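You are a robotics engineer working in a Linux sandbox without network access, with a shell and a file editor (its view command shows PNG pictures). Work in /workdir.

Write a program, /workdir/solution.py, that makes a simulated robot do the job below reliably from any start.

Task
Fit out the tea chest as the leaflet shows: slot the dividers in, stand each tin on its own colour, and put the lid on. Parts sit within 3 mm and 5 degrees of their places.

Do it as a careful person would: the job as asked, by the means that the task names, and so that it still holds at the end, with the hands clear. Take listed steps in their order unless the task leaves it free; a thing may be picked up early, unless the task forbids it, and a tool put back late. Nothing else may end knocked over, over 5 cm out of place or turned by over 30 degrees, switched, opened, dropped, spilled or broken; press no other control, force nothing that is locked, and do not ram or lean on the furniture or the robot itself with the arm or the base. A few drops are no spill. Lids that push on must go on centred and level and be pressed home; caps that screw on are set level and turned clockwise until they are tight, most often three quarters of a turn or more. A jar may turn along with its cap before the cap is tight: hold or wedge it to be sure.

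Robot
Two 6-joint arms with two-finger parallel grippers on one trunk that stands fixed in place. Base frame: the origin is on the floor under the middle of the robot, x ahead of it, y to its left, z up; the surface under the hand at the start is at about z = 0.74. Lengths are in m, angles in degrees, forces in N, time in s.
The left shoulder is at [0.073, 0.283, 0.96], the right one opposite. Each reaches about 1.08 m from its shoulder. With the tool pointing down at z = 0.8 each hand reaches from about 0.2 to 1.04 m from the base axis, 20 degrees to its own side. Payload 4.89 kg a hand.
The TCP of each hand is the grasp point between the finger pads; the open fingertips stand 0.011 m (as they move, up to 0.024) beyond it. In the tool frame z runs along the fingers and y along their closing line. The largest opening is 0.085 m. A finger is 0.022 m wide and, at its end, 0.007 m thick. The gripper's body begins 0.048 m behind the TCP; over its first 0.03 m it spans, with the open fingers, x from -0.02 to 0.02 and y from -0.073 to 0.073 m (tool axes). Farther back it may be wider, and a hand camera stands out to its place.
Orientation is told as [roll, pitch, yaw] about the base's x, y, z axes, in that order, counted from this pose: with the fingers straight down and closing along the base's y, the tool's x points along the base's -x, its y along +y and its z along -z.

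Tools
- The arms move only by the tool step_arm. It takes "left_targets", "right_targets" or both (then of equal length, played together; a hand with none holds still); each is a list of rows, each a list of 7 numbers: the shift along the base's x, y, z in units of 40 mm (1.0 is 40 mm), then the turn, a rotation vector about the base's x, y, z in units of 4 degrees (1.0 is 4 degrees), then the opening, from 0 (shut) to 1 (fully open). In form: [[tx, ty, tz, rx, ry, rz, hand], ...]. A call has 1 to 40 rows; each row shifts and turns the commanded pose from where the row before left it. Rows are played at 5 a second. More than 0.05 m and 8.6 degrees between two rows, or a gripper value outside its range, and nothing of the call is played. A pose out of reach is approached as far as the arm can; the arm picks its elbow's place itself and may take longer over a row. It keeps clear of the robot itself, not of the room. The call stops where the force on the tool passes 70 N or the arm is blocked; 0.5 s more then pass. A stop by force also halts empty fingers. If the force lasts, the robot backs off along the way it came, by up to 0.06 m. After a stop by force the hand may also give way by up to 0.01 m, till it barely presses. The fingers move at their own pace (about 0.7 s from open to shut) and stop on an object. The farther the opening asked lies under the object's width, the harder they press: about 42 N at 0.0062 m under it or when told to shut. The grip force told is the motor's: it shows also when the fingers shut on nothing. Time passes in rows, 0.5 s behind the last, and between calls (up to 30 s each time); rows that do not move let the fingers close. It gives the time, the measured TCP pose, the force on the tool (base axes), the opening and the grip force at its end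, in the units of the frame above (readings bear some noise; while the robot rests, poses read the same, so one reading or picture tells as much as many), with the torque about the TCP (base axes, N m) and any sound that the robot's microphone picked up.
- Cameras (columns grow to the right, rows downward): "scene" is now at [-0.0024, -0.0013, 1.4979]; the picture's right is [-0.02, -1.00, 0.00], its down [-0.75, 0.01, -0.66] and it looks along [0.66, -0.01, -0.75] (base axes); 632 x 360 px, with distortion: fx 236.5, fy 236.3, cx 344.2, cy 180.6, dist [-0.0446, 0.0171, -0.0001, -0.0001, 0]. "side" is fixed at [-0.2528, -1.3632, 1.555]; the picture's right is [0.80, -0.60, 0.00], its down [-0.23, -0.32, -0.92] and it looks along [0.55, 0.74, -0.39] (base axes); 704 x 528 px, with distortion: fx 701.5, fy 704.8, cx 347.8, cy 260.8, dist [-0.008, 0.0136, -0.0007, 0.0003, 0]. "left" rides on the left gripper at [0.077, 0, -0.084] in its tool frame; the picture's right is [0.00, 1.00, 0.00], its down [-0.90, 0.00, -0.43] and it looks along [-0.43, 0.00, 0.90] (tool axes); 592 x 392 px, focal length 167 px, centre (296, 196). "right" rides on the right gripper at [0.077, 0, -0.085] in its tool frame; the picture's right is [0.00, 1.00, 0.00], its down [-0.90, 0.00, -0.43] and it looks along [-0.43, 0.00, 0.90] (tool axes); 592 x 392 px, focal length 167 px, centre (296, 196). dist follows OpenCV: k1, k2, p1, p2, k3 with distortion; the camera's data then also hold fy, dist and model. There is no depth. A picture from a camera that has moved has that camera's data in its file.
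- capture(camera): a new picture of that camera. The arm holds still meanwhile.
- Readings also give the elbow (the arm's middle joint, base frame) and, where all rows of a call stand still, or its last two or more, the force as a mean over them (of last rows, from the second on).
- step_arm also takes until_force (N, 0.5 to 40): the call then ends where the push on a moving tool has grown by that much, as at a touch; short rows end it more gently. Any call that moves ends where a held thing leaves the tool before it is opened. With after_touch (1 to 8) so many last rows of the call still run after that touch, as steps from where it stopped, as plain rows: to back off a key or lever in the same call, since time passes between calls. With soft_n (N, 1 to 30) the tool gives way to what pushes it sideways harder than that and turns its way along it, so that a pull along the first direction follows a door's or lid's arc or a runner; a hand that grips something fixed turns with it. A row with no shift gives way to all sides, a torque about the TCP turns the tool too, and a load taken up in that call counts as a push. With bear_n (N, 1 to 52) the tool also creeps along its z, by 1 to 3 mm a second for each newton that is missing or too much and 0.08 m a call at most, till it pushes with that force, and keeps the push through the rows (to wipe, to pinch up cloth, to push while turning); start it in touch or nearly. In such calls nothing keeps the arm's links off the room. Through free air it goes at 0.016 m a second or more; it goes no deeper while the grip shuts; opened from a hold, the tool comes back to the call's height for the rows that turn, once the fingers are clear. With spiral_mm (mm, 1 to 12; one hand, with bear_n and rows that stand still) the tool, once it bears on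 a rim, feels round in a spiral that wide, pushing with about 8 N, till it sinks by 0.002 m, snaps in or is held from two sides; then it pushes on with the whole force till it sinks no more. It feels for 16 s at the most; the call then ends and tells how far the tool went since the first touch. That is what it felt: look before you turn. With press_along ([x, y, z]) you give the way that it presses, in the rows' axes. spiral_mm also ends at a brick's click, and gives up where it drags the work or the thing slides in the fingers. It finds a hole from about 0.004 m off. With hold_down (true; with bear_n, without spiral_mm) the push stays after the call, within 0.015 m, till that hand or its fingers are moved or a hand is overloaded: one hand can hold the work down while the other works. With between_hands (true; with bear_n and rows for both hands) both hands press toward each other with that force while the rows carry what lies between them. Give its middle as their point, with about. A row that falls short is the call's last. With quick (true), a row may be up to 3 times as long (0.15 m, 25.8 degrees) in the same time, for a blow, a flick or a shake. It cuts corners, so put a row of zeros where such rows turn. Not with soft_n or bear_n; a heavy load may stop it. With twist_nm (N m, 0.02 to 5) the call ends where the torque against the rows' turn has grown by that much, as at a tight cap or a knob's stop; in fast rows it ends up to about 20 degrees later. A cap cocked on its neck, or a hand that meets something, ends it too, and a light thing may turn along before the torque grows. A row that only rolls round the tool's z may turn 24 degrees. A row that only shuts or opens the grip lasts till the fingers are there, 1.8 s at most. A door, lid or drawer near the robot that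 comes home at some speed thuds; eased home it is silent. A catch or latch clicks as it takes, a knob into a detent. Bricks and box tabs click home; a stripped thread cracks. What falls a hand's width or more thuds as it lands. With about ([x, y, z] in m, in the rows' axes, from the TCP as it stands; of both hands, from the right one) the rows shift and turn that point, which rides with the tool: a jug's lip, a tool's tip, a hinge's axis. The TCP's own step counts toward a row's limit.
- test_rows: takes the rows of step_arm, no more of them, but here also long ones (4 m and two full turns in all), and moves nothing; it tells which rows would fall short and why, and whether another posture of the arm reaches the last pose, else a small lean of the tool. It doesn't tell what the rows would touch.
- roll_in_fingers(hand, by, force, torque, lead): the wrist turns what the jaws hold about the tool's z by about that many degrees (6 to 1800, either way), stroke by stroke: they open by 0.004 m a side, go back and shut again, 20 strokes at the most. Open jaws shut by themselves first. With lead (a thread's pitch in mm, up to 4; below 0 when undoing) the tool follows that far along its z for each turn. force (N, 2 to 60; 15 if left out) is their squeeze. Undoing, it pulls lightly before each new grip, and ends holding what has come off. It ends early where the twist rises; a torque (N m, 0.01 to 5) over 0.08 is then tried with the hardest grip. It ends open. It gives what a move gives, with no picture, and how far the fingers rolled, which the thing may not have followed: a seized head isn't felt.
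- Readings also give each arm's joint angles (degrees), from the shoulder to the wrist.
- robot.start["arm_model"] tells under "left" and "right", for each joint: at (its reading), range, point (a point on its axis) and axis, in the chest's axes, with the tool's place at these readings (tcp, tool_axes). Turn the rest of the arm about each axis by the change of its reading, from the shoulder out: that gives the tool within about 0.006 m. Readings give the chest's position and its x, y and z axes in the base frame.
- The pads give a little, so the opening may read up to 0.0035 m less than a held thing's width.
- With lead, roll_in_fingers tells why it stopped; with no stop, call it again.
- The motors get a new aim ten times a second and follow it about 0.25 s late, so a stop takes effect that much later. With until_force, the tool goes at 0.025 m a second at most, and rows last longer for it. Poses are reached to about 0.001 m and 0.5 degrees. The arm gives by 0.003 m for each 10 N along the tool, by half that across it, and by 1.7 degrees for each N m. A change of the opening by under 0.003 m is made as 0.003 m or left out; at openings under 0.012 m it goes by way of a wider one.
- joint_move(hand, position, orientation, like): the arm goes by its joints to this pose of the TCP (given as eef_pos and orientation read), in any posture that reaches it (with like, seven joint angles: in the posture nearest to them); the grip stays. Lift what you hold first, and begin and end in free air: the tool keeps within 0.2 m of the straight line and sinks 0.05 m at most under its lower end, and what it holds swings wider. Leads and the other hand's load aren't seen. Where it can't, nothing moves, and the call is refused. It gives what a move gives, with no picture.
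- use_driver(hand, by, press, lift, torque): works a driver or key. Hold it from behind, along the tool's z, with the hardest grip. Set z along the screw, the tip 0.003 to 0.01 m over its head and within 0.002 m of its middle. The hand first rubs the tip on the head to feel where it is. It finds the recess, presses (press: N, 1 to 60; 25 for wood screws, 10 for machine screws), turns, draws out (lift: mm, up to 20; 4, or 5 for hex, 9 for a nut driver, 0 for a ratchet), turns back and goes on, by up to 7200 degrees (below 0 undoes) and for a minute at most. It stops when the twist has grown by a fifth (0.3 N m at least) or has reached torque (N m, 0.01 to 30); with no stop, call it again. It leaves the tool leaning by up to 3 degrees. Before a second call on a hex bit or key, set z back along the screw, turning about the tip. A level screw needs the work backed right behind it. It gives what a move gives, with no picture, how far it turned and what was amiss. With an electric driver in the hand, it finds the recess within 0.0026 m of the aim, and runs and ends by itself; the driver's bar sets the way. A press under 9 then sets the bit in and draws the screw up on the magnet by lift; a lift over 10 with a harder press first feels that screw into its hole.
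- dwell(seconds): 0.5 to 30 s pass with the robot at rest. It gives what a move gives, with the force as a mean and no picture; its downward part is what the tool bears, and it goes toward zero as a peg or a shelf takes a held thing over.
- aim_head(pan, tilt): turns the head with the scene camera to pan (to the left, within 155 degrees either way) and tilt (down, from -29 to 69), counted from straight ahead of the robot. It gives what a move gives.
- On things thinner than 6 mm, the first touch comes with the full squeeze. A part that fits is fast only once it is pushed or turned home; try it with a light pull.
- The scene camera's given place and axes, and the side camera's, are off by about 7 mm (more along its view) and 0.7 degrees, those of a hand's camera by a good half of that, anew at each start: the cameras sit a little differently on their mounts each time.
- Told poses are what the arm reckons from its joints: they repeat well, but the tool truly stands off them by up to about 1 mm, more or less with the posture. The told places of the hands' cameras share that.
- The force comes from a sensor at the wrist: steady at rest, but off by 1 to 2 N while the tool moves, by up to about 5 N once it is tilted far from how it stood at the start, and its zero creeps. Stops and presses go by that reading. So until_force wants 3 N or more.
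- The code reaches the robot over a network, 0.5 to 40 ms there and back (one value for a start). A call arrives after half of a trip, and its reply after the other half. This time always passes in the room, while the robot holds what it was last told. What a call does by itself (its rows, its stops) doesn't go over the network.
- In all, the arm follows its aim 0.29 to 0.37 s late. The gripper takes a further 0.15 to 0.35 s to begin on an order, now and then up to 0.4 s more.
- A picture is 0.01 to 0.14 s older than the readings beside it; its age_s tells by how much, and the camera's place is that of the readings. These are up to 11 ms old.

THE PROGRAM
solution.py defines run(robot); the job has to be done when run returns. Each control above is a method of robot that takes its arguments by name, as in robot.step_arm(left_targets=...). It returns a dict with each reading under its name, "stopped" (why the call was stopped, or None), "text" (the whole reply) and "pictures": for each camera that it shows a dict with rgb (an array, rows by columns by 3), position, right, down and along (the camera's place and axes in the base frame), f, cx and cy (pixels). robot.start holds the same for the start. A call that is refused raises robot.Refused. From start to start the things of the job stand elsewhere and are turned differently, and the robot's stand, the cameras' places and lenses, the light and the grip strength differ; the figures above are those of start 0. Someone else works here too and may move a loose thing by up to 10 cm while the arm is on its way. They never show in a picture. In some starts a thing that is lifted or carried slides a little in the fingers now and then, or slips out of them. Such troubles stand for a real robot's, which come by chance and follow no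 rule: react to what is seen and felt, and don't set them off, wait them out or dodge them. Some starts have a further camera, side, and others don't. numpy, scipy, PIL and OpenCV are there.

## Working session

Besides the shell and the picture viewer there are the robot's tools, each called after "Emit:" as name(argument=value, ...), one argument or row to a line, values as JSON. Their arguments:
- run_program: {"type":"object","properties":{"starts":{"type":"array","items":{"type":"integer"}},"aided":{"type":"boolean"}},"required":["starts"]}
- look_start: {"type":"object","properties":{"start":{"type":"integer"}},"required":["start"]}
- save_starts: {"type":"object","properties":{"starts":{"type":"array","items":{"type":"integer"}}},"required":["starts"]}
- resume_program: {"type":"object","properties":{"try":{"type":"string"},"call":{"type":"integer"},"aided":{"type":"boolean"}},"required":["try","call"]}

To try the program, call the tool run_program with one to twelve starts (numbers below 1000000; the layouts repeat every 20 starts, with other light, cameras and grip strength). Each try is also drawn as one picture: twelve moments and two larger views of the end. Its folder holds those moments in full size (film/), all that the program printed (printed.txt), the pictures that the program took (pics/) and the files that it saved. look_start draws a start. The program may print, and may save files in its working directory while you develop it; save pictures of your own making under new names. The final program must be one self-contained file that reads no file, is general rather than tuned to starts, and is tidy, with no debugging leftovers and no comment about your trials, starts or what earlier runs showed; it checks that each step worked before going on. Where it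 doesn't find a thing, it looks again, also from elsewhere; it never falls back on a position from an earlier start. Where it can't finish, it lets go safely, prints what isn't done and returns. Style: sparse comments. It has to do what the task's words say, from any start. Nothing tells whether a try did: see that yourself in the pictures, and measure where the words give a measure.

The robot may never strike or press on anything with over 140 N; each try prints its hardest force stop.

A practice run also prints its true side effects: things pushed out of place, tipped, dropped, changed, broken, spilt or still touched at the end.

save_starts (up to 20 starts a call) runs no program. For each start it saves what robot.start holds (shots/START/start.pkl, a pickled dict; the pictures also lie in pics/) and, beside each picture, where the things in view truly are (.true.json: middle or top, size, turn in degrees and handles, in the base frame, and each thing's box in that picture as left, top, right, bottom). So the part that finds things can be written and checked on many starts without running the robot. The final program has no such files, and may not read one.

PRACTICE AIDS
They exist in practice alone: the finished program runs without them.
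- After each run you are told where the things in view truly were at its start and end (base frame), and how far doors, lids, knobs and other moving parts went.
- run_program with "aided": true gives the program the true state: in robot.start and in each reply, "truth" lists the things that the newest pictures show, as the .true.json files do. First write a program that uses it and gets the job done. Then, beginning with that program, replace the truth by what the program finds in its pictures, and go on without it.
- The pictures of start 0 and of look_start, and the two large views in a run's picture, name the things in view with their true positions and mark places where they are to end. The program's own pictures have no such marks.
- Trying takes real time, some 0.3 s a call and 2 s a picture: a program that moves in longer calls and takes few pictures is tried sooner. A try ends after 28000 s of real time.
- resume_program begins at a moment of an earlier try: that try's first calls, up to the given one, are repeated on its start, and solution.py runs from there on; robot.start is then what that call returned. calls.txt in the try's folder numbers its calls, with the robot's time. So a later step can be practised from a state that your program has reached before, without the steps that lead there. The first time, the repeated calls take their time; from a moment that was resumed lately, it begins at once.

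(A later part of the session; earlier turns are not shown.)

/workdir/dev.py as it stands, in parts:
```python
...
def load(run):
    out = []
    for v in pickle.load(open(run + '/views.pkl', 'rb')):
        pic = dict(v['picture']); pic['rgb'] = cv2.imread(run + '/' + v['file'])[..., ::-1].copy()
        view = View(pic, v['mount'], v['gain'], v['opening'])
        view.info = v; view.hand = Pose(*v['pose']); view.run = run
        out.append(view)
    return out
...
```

Emit:
run_program(
  starts=[11,17,18,19,20,21,22,23],
  aided=true,
)

```text
start 11: the program ran to its end; ended at 669 s after 344 calls; force stops 0; side effects: none; picture: runs/015_start11/film.png
truly, at the start (base frame, m): tea chest middle [0.517, 0.108, 0.761], turned -102.0 degrees; long divider middle [0.639, -0.092, 0.76], turned -7.0 degrees; short divider middle [0.632, -0.148, 0.76], turned -7.0 degrees; long divider middle [0.636, -0.12, 0.76], turned -7.0 degrees; short divider middle [0.629, -0.175, 0.76], turned -7.0 degrees; rooibos tin middle [0.603, 0.302, 0.772], turned -100.0 degrees; ginger tin middle [0.528, 0.469, 0.772], turned -116.0 degrees; camomile tin middle [0.698, 0.388, 0.772], turned 18.0 degrees; mint tin middle [0.504, 0.305, 0.772], turned -31.0 degrees; sencha tin middle [0.67, 0.294, 0.772], turned -168.0 degrees; assam tin middle [0.606, 0.467, 0.772], turned -65.0 degrees; berry tin middle [0.526, 0.391, 0.772], turned -99.0 degrees; rose tin middle [0.684, 0.465, 0.772], turned -82.0 degrees; oolong tin middle [0.604, 0.389, 0.772], turned -116.0 degrees; glazed lid middle [0.614, -0.295, 0.776], turned -97.0 degrees; cream tray middle [0.604, 0.389, 0.747], turned -91.0 degrees
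truly, at the end (base frame, m): tea chest middle [0.517, 0.107, 0.761], turned -102.0 degrees; long divider middle [0.489, 0.113, 0.764], turned 78.0 degrees; short divider middle [0.524, 0.138, 0.764], turned -12.0 degrees; long divider middle [0.546, 0.101, 0.764], turned 78.0 degrees; short divider middle [0.511, 0.077, 0.764], turned -12.0 degrees; rooibos tin middle [0.587, 0.155, 0.776], turned -102.0 degrees; ginger tin middle [0.573, 0.095, 0.776], turned -101.0 degrees; camomile tin middle [0.561, 0.035, 0.776], turned -102.0 degrees; mint tin middle [0.531, 0.169, 0.776], turned -101.0 degrees; sencha tin middle [0.517, 0.108, 0.776], turned -103.0 degrees; assam tin middle [0.505, 0.047, 0.776], turned -102.0 degrees; berry tin middle [0.473, 0.18, 0.776], turned -101.0 degrees; rose tin middle [0.46, 0.119, 0.776], turned -101.0 degrees; oolong tin middle [0.447, 0.058, 0.776], turned -101.0 degrees; glazed lid middle [0.518, 0.106, 0.806], turned -102.0 degrees; cream tray middle [0.604, 0.389, 0.747], turned -91.0 degrees
END calls 344 cpu 70

start 17: the program ran to its end; ended at 720 s after 375 calls; force stops 0; side effects: none; picture: runs/015_start17/film.png
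truly, at the start (base frame, m): tea chest middle [0.624, 0.007, 0.761], turned -96.0 degrees; long divider middle [0.682, -0.176, 0.76], turned -4.0 degrees; short divider middle [0.679, -0.232, 0.76], turned -4.0 degrees; long divider middle [0.68, -0.204, 0.76], turned -4.0 degrees; short divider middle [0.677, -0.26, 0.76], turned -4.0 degrees; rooibos tin middle [0.656, 0.227, 0.772], turned -3.0 degrees; ginger tin middle [0.6, 0.383, 0.772], turned -122.0 degrees; camomile tin middle [0.752, 0.295, 0.772], turned 111.0 degrees; mint tin middle [0.581, 0.228, 0.772], turned -88.0 degrees; sencha tin middle [0.736, 0.209, 0.772], turned -122.0 degrees; assam tin middle [0.677, 0.373, 0.772], turned -71.0 degrees; berry tin middle [0.59, 0.306, 0.772], turned -105.0 degrees; rose tin middle [0.755, 0.364, 0.772], turned -88.0 degrees; oolong tin middle [0.668, 0.296, 0.772], turned -122.0 degrees; glazed lid middle [0.668, -0.38, 0.776], turned -94.0 degrees; black tray middle [0.672, -0.32, 0.747], turned -94.0 degrees
truly, at the end (base frame, m): tea chest middle [0.624, 0.007, 0.761], turned -96.0 degrees; long divider middle [0.595, 0.01, 0.764], turned 84.0 degrees; short divider middle [0.621, -0.024, 0.764], turned -6.0 degrees; long divider middle [0.653, 0.004, 0.764], turned 84.0 degrees; short divider middle [0.627, 0.037, 0.764], turned -6.0 degrees; rooibos tin middle [0.688, 0.063, 0.776], turned -96.0 degrees; ginger tin middle [0.682, 0.001, 0.776], turned -96.0 degrees; camomile tin middle [0.675, -0.061, 0.776], turned -96.0 degrees; mint tin middle [0.629, 0.068, 0.776], turned -96.0 degrees; sencha tin middle [0.625, 0.006, 0.776], turned -96.0 degrees; assam tin middle [0.616, -0.056, 0.776], turned -97.0 degrees; berry tin middle [0.572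, 0.073, 0.776], turned -96.0 degrees; rose tin middle [0.566, 0.012, 0.776], turned -96.0 degrees; oolong tin middle [0.56, -0.049, 0.776], turned -96.0 degrees; glazed lid middle [0.624, 0.007, 0.806], turned -96.0 degrees; cream tray middle [0.668, 0.296, 0.747], turned -97.0 degrees
END calls 375 cpu 79

start 18: the program ran to its end; ended at 740 s after 408 calls; force stops 0; side effects: none; picture: runs/015_start18/film.png
truly, at the start (base frame, m): tea chest middle [0.617, -0.014, 0.761], turned -92.0 degrees; long divider middle [0.654, -0.176, 0.76], turned -1.0 degrees; short divider middle [0.653, -0.232, 0.76], turned -1.0 degrees; long divider middle [0.654, -0.204, 0.76], turned -1.0 degrees; short divider middle [0.653, -0.26, 0.76], turned -1.0 degrees; rooibos tin middle [0.647, 0.253, 0.772], turned -94.0 degrees; ginger tin middle [0.586, 0.34, 0.772], turned -120.0 degrees; camomile tin middle [0.647, 0.184, 0.772], turned 16.0 degrees; mint tin middle [0.574, 0.163, 0.772], turned 60.0 degrees; sencha tin middle [0.728, 0.171, 0.772], turned -120.0 degrees; assam tin middle [0.664, 0.333, 0.772], turned -69.0 degrees; berry tin middle [0.584, 0.239, 0.772], turned 6.0 degrees; rose tin middle [0.742, 0.326, 0.772], turned -86.0 degrees; oolong tin middle [0.502, 0.252, 0.768], turned 66.0 degrees; glazed lid middle [0.651, -0.381, 0.776], turned -91.0 degrees; cream tray middle [0.657, 0.256, 0.747], turned -95.0 degrees
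truly, at the end (base frame, m): tea chest middle [0.617, -0.014, 0.761], turned -92.0 degrees; long divider middle [0.588, -0.013, 0.764], turned 88.0 degrees; short divider middle [0.616, -0.045, 0.764], turned -2.0 degrees; long divider middle [0.646, -0.015, 0.764], turned 88.0 degrees; short divider middle [0.618, 0.017, 0.764], turned -2.0 degrees; rooibos tin middle [0.677, 0.047, 0.776], turned -91.0 degrees; ginger tin middle [0.674, -0.017, 0.776], turned -91.0 degrees; camomile tin middle [0.673, -0.078, 0.776], turned -92.0 degrees; mint tin middle [0.619, 0.047, 0.776], turned -92.0 degrees; sencha tin middle [0.616, -0.015, 0.776], turned -91.0 degrees; assam tin middle [0.615, -0.076, 0.776], turned -91.0 degrees; berry tin middle [0.584, 0.239, 0.772], turned 6.0 degrees; rose tin middle [0.559, -0.012, 0.776], turned -91.0 degrees; oolong tin middle [0.558, -0.074, 0.776], turned -91.0 degrees; glazed lid middle [0.651, -0.384, 0.776], turned -91.0 degrees; black tray middle [0.652, -0.321, 0.747], turned -91.0 degrees
Stopped: the rose tin isn't in the middle of its cell. Not in place: the berry tin, the lid.
END calls 408 cpu 63

start 19: the program ran to its end; ended at 699 s after 361 calls; force stops 0; side effects: none; picture: runs/015_start19/film.png
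truly, at the start (base frame, m): tea chest middle [0.566, -0.002, 0.761], turned -87.0 degrees; long divider middle [0.576, -0.173, 0.76], turned -2.0 degrees; short divider middle [0.575, -0.229, 0.76], turned -2.0 degrees; long divider middle [0.576, -0.201, 0.76], turned -2.0 degrees; short divider middle [0.574, -0.257, 0.76], turned -2.0 degrees; rooibos tin middle [0.658, 0.178, 0.772], turned -99.0 degrees; ginger tin middle [0.584, 0.336, 0.772], turned -116.0 degrees; camomile tin middle [0.738, 0.254, 0.772], turned -65.0 degrees; mint tin middle [0.508, 0.298, 0.768], turned 167.0 degrees; sencha tin middle [0.756, 0.162, 0.772], turned 65.0 degrees; assam tin middle [0.662, 0.334, 0.772], turned -65.0 degrees; berry tin middle [0.582, 0.258, 0.772], turned -99.0 degrees; rose tin middle [0.74, 0.332, 0.772], turned -82.0 degrees; oolong tin middle [0.577, 0.19, 0.772], turned 141.0 degrees; glazed lid middle [0.57, -0.378, 0.776], turned -92.0 degrees; cream tray middle [0.66, 0.256, 0.747], turned -91.0 degrees
truly, at the end (base frame, m): tea chest middle [0.566, -0.002, 0.761], turned -87.0 degrees; long divider middle [0.537, -0.003, 0.764], turned -87.0 degrees; short divider middle [0.567, -0.033, 0.764], turned 3.0 degrees; long divider middle [0.595, 0.0, 0.764], turned -87.0 degrees; short divider middle [0.565, 0.029, 0.764], turned 3.0 degrees; rooibos tin middle [0.622, 0.062, 0.776], turned -88.0 degrees; ginger tin middle [0.624, 0.0, 0.776], turned -89.0 degrees; camomile tin middle [0.628, -0.061, 0.776], turned -88.0 degrees; mint tin middle [0.563, 0.06, 0.776], turned -88.0 degrees; sencha tin middle [0.567, -0.002, 0.776], turned -87.0 degrees; assam tin middle [0.569, -0.064, 0.776], turned -88.0 degrees; berry tin middle [0.506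, 0.056, 0.776], turned -87.0 degrees; rose tin middle [0.508, -0.004, 0.776], turned -87.0 degrees; oolong tin middle [0.511, -0.066, 0.776], turned -88.0 degrees; glazed lid middle [0.567, -0.001, 0.806], turned -87.0 degrees; black tray middle [0.572, -0.318, 0.747], turned -92.0 degrees
END calls 361 cpu 68

start 20: the program ran to its end; ended at 795 s after 412 calls; force stops 0; side effects: none; picture: runs/015_start20/film.png
truly, at the start (base frame, m): tea chest middle [0.613, -0.015, 0.761], turned -172.0 degrees; long divider middle [0.672, -0.173, 0.76], turned 0.0 degrees; short divider middle [0.673, -0.229, 0.76], turned 0.0 degrees; long divider middle [0.673, -0.201, 0.76], turned 0.0 degrees; short divider middle [0.673, -0.257, 0.76], turned 0.0 degrees; rooibos tin middle [0.675, 0.246, 0.772], turned -106.0 degrees; ginger tin middle [0.587, 0.337, 0.772], turned -108.0 degrees; camomile tin middle [0.751, 0.278, 0.772], turned -57.0 degrees; mint tin middle [0.606, 0.182, 0.772], turned -74.0 degrees; sencha tin middle [0.761, 0.201, 0.772], turned -108.0 degrees; assam tin middle [0.664, 0.346, 0.772], turned -57.0 degrees; berry tin middle [0.508, 0.182, 0.768], turned -42.0 degrees; rose tin middle [0.742, 0.356, 0.772], turned -74.0 degrees; oolong tin middle [0.575, 0.258, 0.772], turned -16.0 degrees; glazed lid middle [0.674, -0.378, 0.776], turned -90.0 degrees; black tray middle [0.673, -0.318, 0.747], turned -90.0 degrees
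truly, at the end (base frame, m): tea chest middle [0.613, -0.015, 0.761], turned -172.0 degrees; long divider middle [0.609, 0.014, 0.764], turned 8.0 degrees; short divider middle [0.583, -0.019, 0.764], turned -82.0 degrees; long divider middle [0.618, -0.044, 0.764], turned 8.0 degrees; short divider middle [0.644, -0.01, 0.764], turned -82.0 degrees; rooibos tin middle [0.684, -0.063, 0.776], turned -172.0 degrees; ginger tin middle [0.622, -0.073, 0.776], turned -172.0 degrees; camomile tin middle [0.56, -0.082, 0.776], turned -171.0 degrees; mint tin middle [0.675, -0.007, 0.776], turned -171.0 degrees; sencha tin middle [0.613, -0.016, 0.776], turned -172.0 degrees; assam tin middle [0.552, -0.024, 0.776], turned -171.0 degrees; berry tin middle [0.667, 0.052, 0.776], turned -172.0 degrees; rose tin middle [0.606, 0.041, 0.776], turned -172.0 degrees; oolong tin middle [0.543, 0.031, 0.777], turned -171.0 degrees; glazed lid middle [0.615, -0.036, 0.82], turned -171.0 degrees; black tray middle [0.673, -0.318, 0.747], turned -90.0 degrees
Stopped: the fingers met something beside the knob. Not in place: the lid.
END calls 412 cpu 98

start 21: the program ran to its end; ended at 130 s after 70 calls; force stops 0; side effects: none; picture: runs/015_start21/film.png
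truly, at the start (base frame, m): tea chest middle [0.65, 0.082, 0.761], turned -90.0 degrees; long divider middle [0.693, -0.101, 0.76], turned -11.0 degrees; short divider middle [0.683, -0.156, 0.76], turned -11.0 degrees; long divider middle [0.688, -0.129, 0.76], turned -11.0 degrees; short divider middle [0.677, -0.184, 0.76], turned -11.0 degrees; rooibos tin middle [0.627, 0.276, 0.772], turned -104.0 degrees; ginger tin middle [0.565, 0.439, 0.772], turned -121.0 degrees; camomile tin middle [0.712, 0.346, 0.772], turned -70.0 degrees; mint tin middle [0.549, 0.284, 0.772], turned -87.0 degrees; sencha tin middle [0.705, 0.268, 0.772], turned -121.0 degrees; assam tin middle [0.643, 0.431, 0.772], turned -70.0 degrees; berry tin middle [0.557, 0.362, 0.772], turned -104.0 degrees; rose tin middle [0.72, 0.424, 0.772], turned -87.0 degrees; oolong tin middle [0.635, 0.354, 0.772], turned -121.0 degrees; glazed lid middle [0.655, -0.303, 0.776], turned -101.0 degrees; cream tray middle [0.635, 0.354, 0.747], turned -96.0 degrees
truly, at the end (base frame, m): tea chest middle [0.65, 0.082, 0.761], turned -90.0 degrees; long divider middle [0.693, -0.101, 0.76], turned -11.0 degrees; short divider middle [0.683, -0.156, 0.76], turned -11.0 degrees; long divider middle [0.684, -0.142, 0.77], turned -9.0 degrees; short divider middle [0.677, -0.184, 0.76], turned -11.0 degrees; rooibos tin middle [0.627, 0.276, 0.772], turned -104.0 degrees; ginger tin middle [0.565, 0.439, 0.772], turned -121.0 degrees; camomile tin middle [0.712, 0.346, 0.772], turned -70.0 degrees; mint tin middle [0.549, 0.284, 0.772], turned -87.0 degrees; sencha tin middle [0.705, 0.268, 0.772], turned -121.0 degrees; assam tin middle [0.643, 0.431, 0.772], turned -70.0 degrees; berry tin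 middle [0.557, 0.362, 0.772], turned -104.0 degrees; rose tin middle [0.72, 0.424, 0.772], turned -87.0 degrees; oolong tin middle [0.635, 0.354, 0.772], turned -121.0 degrees; glazed lid middle [0.655, -0.303, 0.776], turned -101.0 degrees; cream tray middle [0.635, 0.354, 0.747], turned -96.0 degrees
Stopped: the fingers met something beside the long divider. Not in place: a long divider, a long divider, a short divider, a short divider, the camomile tin, the ginger tin, the rooibos tin, the assam tin, the sencha tin, the mint tin, the oolong tin, the rose tin, the berry tin, the lid.
END calls 70 cpu 32

start 22: the program ran to its end; ended at 770 s after 400 calls; force stops 0; side effects: none; picture: runs/015_start22/film.png
truly, at the start (base frame, m): tea chest middle [0.643, 0.003, 0.761], turned 172.0 degrees; long divider middle [0.679, -0.172, 0.76], turned -4.0 degrees; short divider middle [0.675, -0.228, 0.76], turned -4.0 degrees; long divider middle [0.677, -0.2, 0.76], turned -4.0 degrees; short divider middle [0.673, -0.256, 0.76], turned -4.0 degrees; rooibos tin middle [0.696, 0.206, 0.772], turned -106.0 degrees; ginger tin middle [0.641, 0.372, 0.772], turned -123.0 degrees; camomile tin middle [0.784, 0.272, 0.772], turned -72.0 degrees; mint tin middle [0.619, 0.217, 0.772], turned -89.0 degrees; sencha tin middle [0.794, 0.186, 0.772], turned -88.0 degrees; assam tin middle [0.718, 0.36, 0.772], turned -72.0 degrees; berry tin middle [0.55, 0.264, 0.768], turned 169.0 degrees; rose tin middle [0.796, 0.349, 0.772], turned -89.0 degrees; oolong tin middle [0.682, 0.281, 0.772], turned 157.0 degrees; glazed lid middle [0.665, -0.377, 0.776], turned -94.0 degrees; cream tray middle [0.707, 0.283, 0.747], turned -98.0 degrees
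truly, at the end (base frame, m): tea chest middle [0.643, 0.003, 0.761], turned 172.0 degrees; long divider middle [0.647, 0.032, 0.764], turned -8.0 degrees; short divider middle [0.612, 0.007, 0.764], turned 82.0 degrees; long divider middle [0.64, -0.026, 0.764], turned -8.0 degrees; short divider middle [0.674, -0.001, 0.764], turned 82.0 degrees; rooibos tin middle [0.698, -0.063, 0.776], turned 172.0 degrees; ginger tin middle [0.636, -0.054, 0.776], turned 172.0 degrees; camomile tin middle [0.575, -0.047, 0.776], turned 172.0 degrees; mint tin middle [0.705, -0.006, 0.776], turned 172.0 degrees; sencha tin middle [0.643, 0.003, 0.776], turned 172.0 degrees; assam tin middle [0.581, 0.01, 0.776], turned 173.0 degrees; berry tin middle [0.712, 0.053, 0.776], turned 173.0 degrees; rose tin middle [0.65, 0.059, 0.776], turned 173.0 degrees; oolong tin middle [0.59, 0.068, 0.776], turned 173.0 degrees; glazed lid middle [0.643, 0.003, 0.806], turned 173.0 degrees; black tray middle [0.669, -0.317, 0.747], turned -94.0 degrees
END calls 400 cpu 88

start 23: the program ran to its end; ended at 725 s after 392 calls; force stops 0; side effects: none; picture: runs/015_start23/film.png
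truly, at the start (base frame, m): tea chest middle [0.633, -0.01, 0.761], turned -91.0 degrees; long divider middle [0.624, -0.173, 0.76], turned -5.0 degrees; short divider middle [0.619, -0.229, 0.76], turned -5.0 degrees; long divider middle [0.621, -0.201, 0.76], turned -5.0 degrees; short divider middle [0.616, -0.257, 0.76], turned -5.0 degrees; rooibos tin middle [0.659, 0.177, 0.772], turned -96.0 degrees; ginger tin middle [0.576, 0.331, 0.772], turned -113.0 degrees; camomile tin middle [0.735, 0.257, 0.772], turned -62.0 degrees; mint tin middle [0.565, 0.24, 0.772], turned 108.0 degrees; sencha tin middle [0.727, 0.164, 0.772], turned 17.0 degrees; assam tin middle [0.654, 0.333, 0.772], turned -62.0 degrees; berry tin middle [0.509, 0.143, 0.768], turned 55.0 degrees; rose tin middle [0.732, 0.335, 0.772], turned -79.0 degrees; oolong tin middle [0.657, 0.255, 0.772], turned -113.0 degrees; glazed lid middle [0.606, -0.377, 0.776], turned -95.0 degrees; cream tray middle [0.657, 0.255, 0.747], turned -88.0 degrees
truly, at the end (base frame, m): tea chest middle [0.633, -0.01, 0.761], turned -91.0 degrees; long divider middle [0.604, -0.009, 0.764], turned 89.0 degrees; short divider middle [0.633, -0.041, 0.764], turned -1.0 degrees; long divider middle [0.662, -0.01, 0.764], turned 89.0 degrees; short divider middle [0.634, 0.021, 0.764], turned -1.0 degrees; rooibos tin middle [0.692, 0.05, 0.776], turned -92.0 degrees; ginger tin middle [0.691, -0.011, 0.776], turned -91.0 degrees; camomile tin middle [0.689, -0.073, 0.776], turned -91.0 degrees; mint tin middle [0.634, 0.052, 0.776], turned -90.0 degrees; sencha tin middle [0.632, -0.01, 0.776], turned -91.0 degrees; assam tin middle [0.632, -0.071, 0.776], turned -91.0 degrees; berry tin middle [0.578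, 0.053, 0.776], turned -91.0 degrees; rose tin middle [0.575, -0.01, 0.776], turned -90.0 degrees; oolong tin middle [0.575, -0.071, 0.776], turned -92.0 degrees; glazed lid middle [0.633, -0.01, 0.806], turned -92.0 degrees; black tray middle [0.611, -0.318, 0.747], turned -95.0 degrees
END calls 392 cpu 69
```

```bash
cd /workdir && python3 dig.py runs/015_* | cut -c1-190; grep -A40 "\] divider <" runs/015_start21/log.txt | head -24 | cut -c1-230;  grep "\] tin rose" runs/015_start18/log.txt | tail -8
```

```text
== runs/015_start11
   [342 664s] NOTE knob -0.0003
   checks cam:1.7/0 cam:0.6/0 gin:1.1/1 roo:1.0/0 ass:0.8/0 sen:0.6/-1 min:1.1/0 ool:1.3/1 ros:0.9/0 ber:0.4/0 lid:0.9/-0
   true 0.7/0 0.7/1 0.7/0 1.1/0 1.0/-1 1.8/1 0.6/1 0.3/1 0.3/1
== runs/015_start17
   [347 666s] NOTE knob 0.0004
      348 r 2r [0.6231, 0.0066, 0.905] [0.0, 0.0, -0.1] w 0.004 0.1 F [-0.5, 0.1, 0.2] [-0.02, -0.07, -0.01] stopped in row 2 (right hand): the held thing left the tool; the commanded pose i
   [348 666s] SETBACK the right arm was stopped: stopped in row 2 (right hand): the held thing left the tool; the commanded pose is now the measured one
   [373 715s] NOTE knob 0.0006
   checks cam:2.0/0 cam:0.1/-0 gin:0.4/-0 roo:0.7/-0 ass:1.3/-0 sen:1.1/-0 min:1.3/-0 ool:0.1/-0 ros:0.4/-1 ber:0.9/0 lid:0.3/0 lid:0.2/0
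   true 0.3/0 0.3/0 0.4/0 2.0/-1 1.4/0 1.6/0 0.4/0 1.1/0 1.9/0
== runs/015_start18
   [311 591s] SETBACK the rose tin isn't in the middle of its cell
   [342 636s] SETBACK the rose tin isn't in the middle of its cell
   [364 670s] SETBACK the rose tin isn't in the middle of its cell
   [384 701s] SETBACK the rose tin isn't in the middle of its cell
   [404 733s] SETBACK the rose tin isn't in the middle of its cell
   checks cam:2.3/0 cam:0.6/-1 gin:1.2/0 roo:0.6/0 ass:0.3/0 sen:0.9/0 min:1.6/-1 ool:1.8/0 ool:0.9/0 ros:None ros:1.9/0 ros:None ros:None ros:None ros:None
== runs/015_start19
   [178 362s] short of home 0.0022
   [359 695s] NOTE knob -0.0008
   checks cam:1.1/-1 gin:0.2/-1 roo:1.0/0 ass:0.5/-1 sen:1.9/0 sen:0.6/0 min:0.5/-1 ool:0.5/-1 ros:1.1/0 ber:0.9/0 lid:0.6/0
   true 0.8/-1 1.0/-2 1.6/-1 0.3/-1 1.0/0 0.3/-1 1.0/-1 1.0/0 1.5/0
== runs/015_start20
   slide at 294 ('rose tin', array([ -2.3,   0.4, -34.3]), 0.0) -> ('rose tin', array([ -2.9,  -0.2, -37.2]), 0.0)
   [297 584s] short of home 0.0032
   slide at 360 ('glazed lid', array([ -0.5,  -0.4, -36.5]), 0.0) -> ('glazed lid', array([ -0.7,  -0.3, -39.1]), 0.0)
   [369 714s] NOTE knob -0.0001
      370 r 2r [0.6138, -0.0142, 0.9114] [0.1, -0.2, 0.3] w 0.004 0.1 F [-0.4, 0.4, 0.0] [-0.05, -0.04, -0.02] stopped in row 2 (right hand): the held thing left the tool; the commanded pose
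   [370 715s] SETBACK the right arm was stopped: stopped in row 2 (right hand): the held thing left the tool; the commanded pose is now the measured one
   [376 726s] SETBACK the lid has been moved
   [383 740s] SETBACK the lid has been moved
      395 r 14r [0.614, -0.0928, 0.8921] [0.2, -0.1, 0.0] w 0.0 25.9 F [-0.2, 0.8, 0.2] [-0.13, -0.02, -0.02] stopped in row 6 (right hand): the held thing left the tool; the commanded pose 
   [395 763s] SETBACK a part slipped out of the right hand
   [409 790s] SETBACK the fingers met something beside the knob
   checks cam:0.8/-0 gin:0.8/-0 roo:0.9/-0 ass:0.4/1 sen:0.5/1 min:1.0/-0 ool:0.5/-0 ros:1.4/-0 ber:0.5/-5 ber:0.2/-0 lid:0.3/0
   true 1.0/1 1.1/0 1.7/0 0.5/1 1.0/0 0.9/1 1.0/1 1.8/1 1.2/0
== runs/015_start21
      38 r 19r [0.6968, -0.0906, 0.8605] [0.0, 0.2, 6.9] w 0.0 21.6 F [0.8, 0.3, 0.3] [-0.01, 0.1, 0.01] stopped in row 6 (right hand): the held thing left the tool; the commanded pose is no
   [38 74s] SETBACK a part slipped out of the right hand
   [48 90s] SETBACK the fingers met something beside the long divider
   [53 99s] SETBACK the long divider isn't where it was seen
   [60 112s] SETBACK the fingers met something beside the long divider
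   [67 125s] SETBACK the fingers met something beside the long divider
   checks 
== runs/015_start22
   [139 280s] SETBACK the camomile tin isn't to be seen
   [360 691s] NOTE search chest <643.3 5.5 739.6 | 174.0 0.0 0.0> 0.7612
   [365 699s] NOTE search chest <643.1 5.6 739.6 | 174.0 0.0 0.0> 0.7534
   [371 708s] NOTE search chest <643.4 5.4 739.6 | 174.0 0.0 0.0> 0.7449
   [371 708s] SETBACK the chest isn't to be seen from the hand
   [389 747s] short of home -0.0017
   [397 764s] NOTE knob 0.0005
   checks cam:0.4/0 gin:1.0/0 roo:1.0/-1 ass:0.9/0 sen:0.5/0 min:2.0/1 min:0.3/-1 ool:0.6/0 ros:0.9/0 ber:0.4/1 lid:0.8/-0
   true 1.9/0 1.2/0 1.7/0 1.7/1 0.0/0 0.7/0 1.1/1 1.8/1 1.3/1
== runs/015_start23
   [388 717s] NOTE knob 0.0
   checks cam:1.7/1 cam:0.7/1 gin:0.9/-0 roo:0.3/1 ass:1.6/-0 ass:1.0/1 sen:0.7/1 min:0.6/1 ool:1.4/-0 ros:0.6/2 ber:1.9/1 ber:0.9/1 lid:0.4/-0
   true 0.9/0 0.0/0 1.0/-1 1.0/0 1.0/0 0.1/1 1.1/-1 1.0/1 1.9/0
[33 66s] divider <687.9 -129.0 743.6 | -11.2 0.0 0.0> 0.9205 0.0759
[33 66s] gap -0.0737
   34 r 3r [0.688, -0.1288, 0.8129] [0.0, -0.1, -11.3] w 0.0144 0.0 F [-0.1, -0.4, 0.3] [0.05, -0.02, 0.02] ERR 0.1 0.2 -0.7 -0.1 -0.1 0.0
   35 r 10r [0.6877, -0.1289, 0.7796] [0.0, -0.1, -11.3] w 0.0144 0.1 F [0.4, -0.2, 0.0] [0.04, 0.05, 0.01] ERR -0.2 0.1 0.0 -0.1 -0.1 0.0
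   36 r 3r [0.6877, -0.1288, 0.7796] [0.0, -0.1, -11.2] w 0.004 25.8 F [0.5, 0.2, 0.2] [0.05, 0.03, 0.04] ERR -0.2 0.2 0.0 -0.0 -0.1 0.0
        HELD ('long divider', <0.3 -0.1 -19.6 | 0.2 0.1 0.0>, 'tilt', 0)
   37 r 3r [0.688, -0.1288, 0.7995] [0.0, -0.1, -11.3] w 0.004 25.8 F [0.3, -0.8, -0.8] [0.11, 0.03, 0.0] ERR 0.1 0.2 -0.1 -0.1 -0.1 0.0
      TRUTH long divider ([0.688, -0.129, 0.78], -11.0, 0)
        HELD ('long divider', <0.0 -0.2 -19.5 | 0.3 0.1 0.0>, 'tilt', 0)
   38 r 19r [0.6968, -0.0906, 0.8605] [0.0, 0.2, 6.9] w 0.0 21.6 F [0.8, 0.3, 0.3] [-0.01, 0.1, 0.01] stopped in row 6 (right hand): the held thing left the tool; the commanded pose is now the measured one
      TRUTH long divider ([0.684, -0.142, 0.77], -9.0, 0)
[38 74s] SETBACK a part slipped out of the right hand
   39 r 3r [0.6968, -0.0906, 0.8602] [0.0, 0.2, 7.0] w 0.0101 0.0 F [0.0, -0.3, -0.1] [0.05, -0.01, -0.01] ERR 0.0 0.0 -0.3 0.1 0.0 0.0
   40 r 1r [0.6969, -0.0907, 0.8798] [0.0, 0.2, 7.0] w 0.0101 0.0 F [0.2, -0.1, -0.9] [0.02, 0.01, 0.0] ERR 0.1 -0.1 0.2 0.1 0.0 0.0
   41 r 5r [0.6963, -0.0908, 0.9398] [0.0, 0.1, 7.0] w 0.0851 0.0 F [-0.2, 0.1, -0.6] [-0.01, -0.02, -0.01] ERR -0.5 -0.2 0.2 0.1 -0.1 0.0
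   43 r 6r [0.6068, -0.1682, 0.936] [0.1, 0.0, 0.0] w 0.0851 0.2 F [0.3, 0.4, -0.7] [-0.06, 0.05, 0.0] ERR -0.2 -0.1 0.4 0.0 0.0 0.1
[44 80s] lid <654.2 -304.4 743.6 | -101.1 0.0 0.0> 0.7012 0.7436
[44 80s] search divider <685.0 -142.6 743.6 | -10.5 0.0 0.0> 0.8505
   45 r 8r [0.6853, -0.1419, 0.8182] [-0.2, -0.1, -9.8] w 0.0137 0.0 F [-0.2, 0.7, -0.3] [-0.09, -0.03, 0.01] ERR 0.2 0.1 -0.4 0.3 -0.1 -0.2
[46 86s] divider <682.1 -142.4 743.6 | -10.0 0.0 0.0> 0.9692 0.073
[46 86s] gap -0.0591
   47 r 3r [0.6821, -0.1426, 0.8142] [-0.2, -0.1, -9.8] w 0.0137 0.1 F [0.3, 0.0, 0.6] [0.0, 0.04, 0.02] ERR -0.0 -0.2 0.6 0.2 -0.1 -0.2
   48 r 10r [0.6823, -0.1423, 0.7998] [-0.2, -0.1, -9.8] w 0.0137 0.0 F [0.2, -0.1, 0.8] [0.03, 0.01, 0.02] stopped in row 7 (right hand): TOUCH ERR 0.2 0.1 0.1 0.2 -0.1 -0.2
[48 90s] SETBACK the fingers met something beside the long divider
[316 599s] tin rose rose <559.4 -11.0 748.3 | -92.0 0.0 0.0> 0.7887 0.9236
[330 619s] tin rose rose <558.8 -12.5 748.3 | -91.0 0.0 0.0> 1.0 0.9414
[345 641s] tin rose rose <559.5 -13.5 748.3 | -91.0 0.0 0.0> 0.9861 0.9532
[348 647s] tin rose rose <559.2 -13.5 748.3 | -91.0 0.0 0.0> 0.8116 0.9524
[367 674s] tin rose rose <559.9 -13.4 748.3 | -92.0 0.0 0.0> 1.0 0.9676
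[371 682s] tin rose rose <559.7 -13.2 748.3 | -92.0 0.0 0.0> 0.8116 0.9422
[388 706s] tin rose rose <559.8 -12.8 748.3 | -91.0 0.0 0.0> 0.9583 0.9488
[390 711s] tin rose rose <559.4 -13.4 748.3 | -91.0 0.0 0.0> 0.7826 0.9392
```

```bash
cd /workdir && python3 - <<'EOF'
import cv2,numpy as np,pickle
vs=pickle.load(open('runs/015_start18/views.pkl','rb'))
f=[v['file'] for v in vs if v['tag']==('tin check','rose')][0]
def crop(f,x0,x1,y0,y1,S,g):
    im=cv2.imread(f)[::-1,::-1][y0:y1,x0:x1]; return cv2.resize(np.clip(im*g,0,255).astype(np.uint8),None,fx=S,fy=S,interpolation=cv2.INTER_CUBIC)
a=crop('runs/015_start18/'+f,190,400,160,380,2.5,1.2); b=crop('runs/015_start21/w042_r.png',170,420,130,350,2.5,1.8); c=crop('runs/015_start21/w046_r.png',220,370,170,390,2.5,1.8)
cv2.imwrite('v/a.png',np.hstack([a,b,c]))
print([t for t in pickle.load(open('runs/015_start21/views.pkl','rb'))[-1]['truth'] if 'div' in t['name']])
EOF
grep "\] chest" runs/015_start22/log.txt | tail -12
```

```text
[{'name': 'long divider', 'centre': [0.693, -0.101, 0.76], 'size': [0.189, 0.004, 0.032], 'yaw': -11.0, 'tilt': 0, 'foot_top_z': [0.744, 0.776]}, {'name': 'short divider', 'centre': [0.683, -0.156, 0.76], 'size': [0.177, 0.004, 0.032], 'yaw': -11.0, 'tilt': 0, 'foot_top_z': [0.744, 0.776]}, {'name': 'long divider', 'centre': [0.684, -0.142, 0.77], 'size': [0.189, 0.004, 0.032], 'yaw': -9.0, 'tilt': 0, 'foot_top_z': [0.754, 0.786]}, {'name': 'short divider', 'centre': [0.677, -0.184, 0.76], 'size': [0.177, 0.004, 0.032], 'yaw': -11.0, 'tilt': 0, 'foot_top_z': [0.744, 0.776]}]
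[318 616s] chest <643.5 3.2 740.5 | 172.9 0.0 0.0> 0.9182
[329 637s] chest <643.5 4.0 740.5 | 172.8 0.0 0.0> 0.789
[338 651s] chest <642.9 3.5 740.5 | 172.9 0.0 0.0> 0.75
[340 653s] chest <642.8 3.4 740.5 | 173.0 0.0 0.0> 0.75
[347 669s] chest <643.3 3.5 739.6 | 172.2 0.0 0.0> 0.7576
[358 688s] chest <643.3 3.5 739.6 | 172.2 0.0 0.0> 0.0
[360 691s] chest <643.1 3.6 739.6 | 172.3 0.0 0.0> 0.7442
[363 696s] chest <643.1 3.6 739.6 | 172.3 0.0 0.0> 0.0
[365 699s] chest <643.4 3.4 739.6 | 172.3 0.0 0.0> 0.7752
[369 705s] chest <643.4 3.4 739.6 | 172.3 0.0 0.0> 0.0
[371 708s] chest <643.3 3.1 739.6 | 172.3 0.0 0.0> 0.7891
[385 738s] chest <644.2 3.4 739.6 | 172.1 0.0 0.0> 0.7941
```

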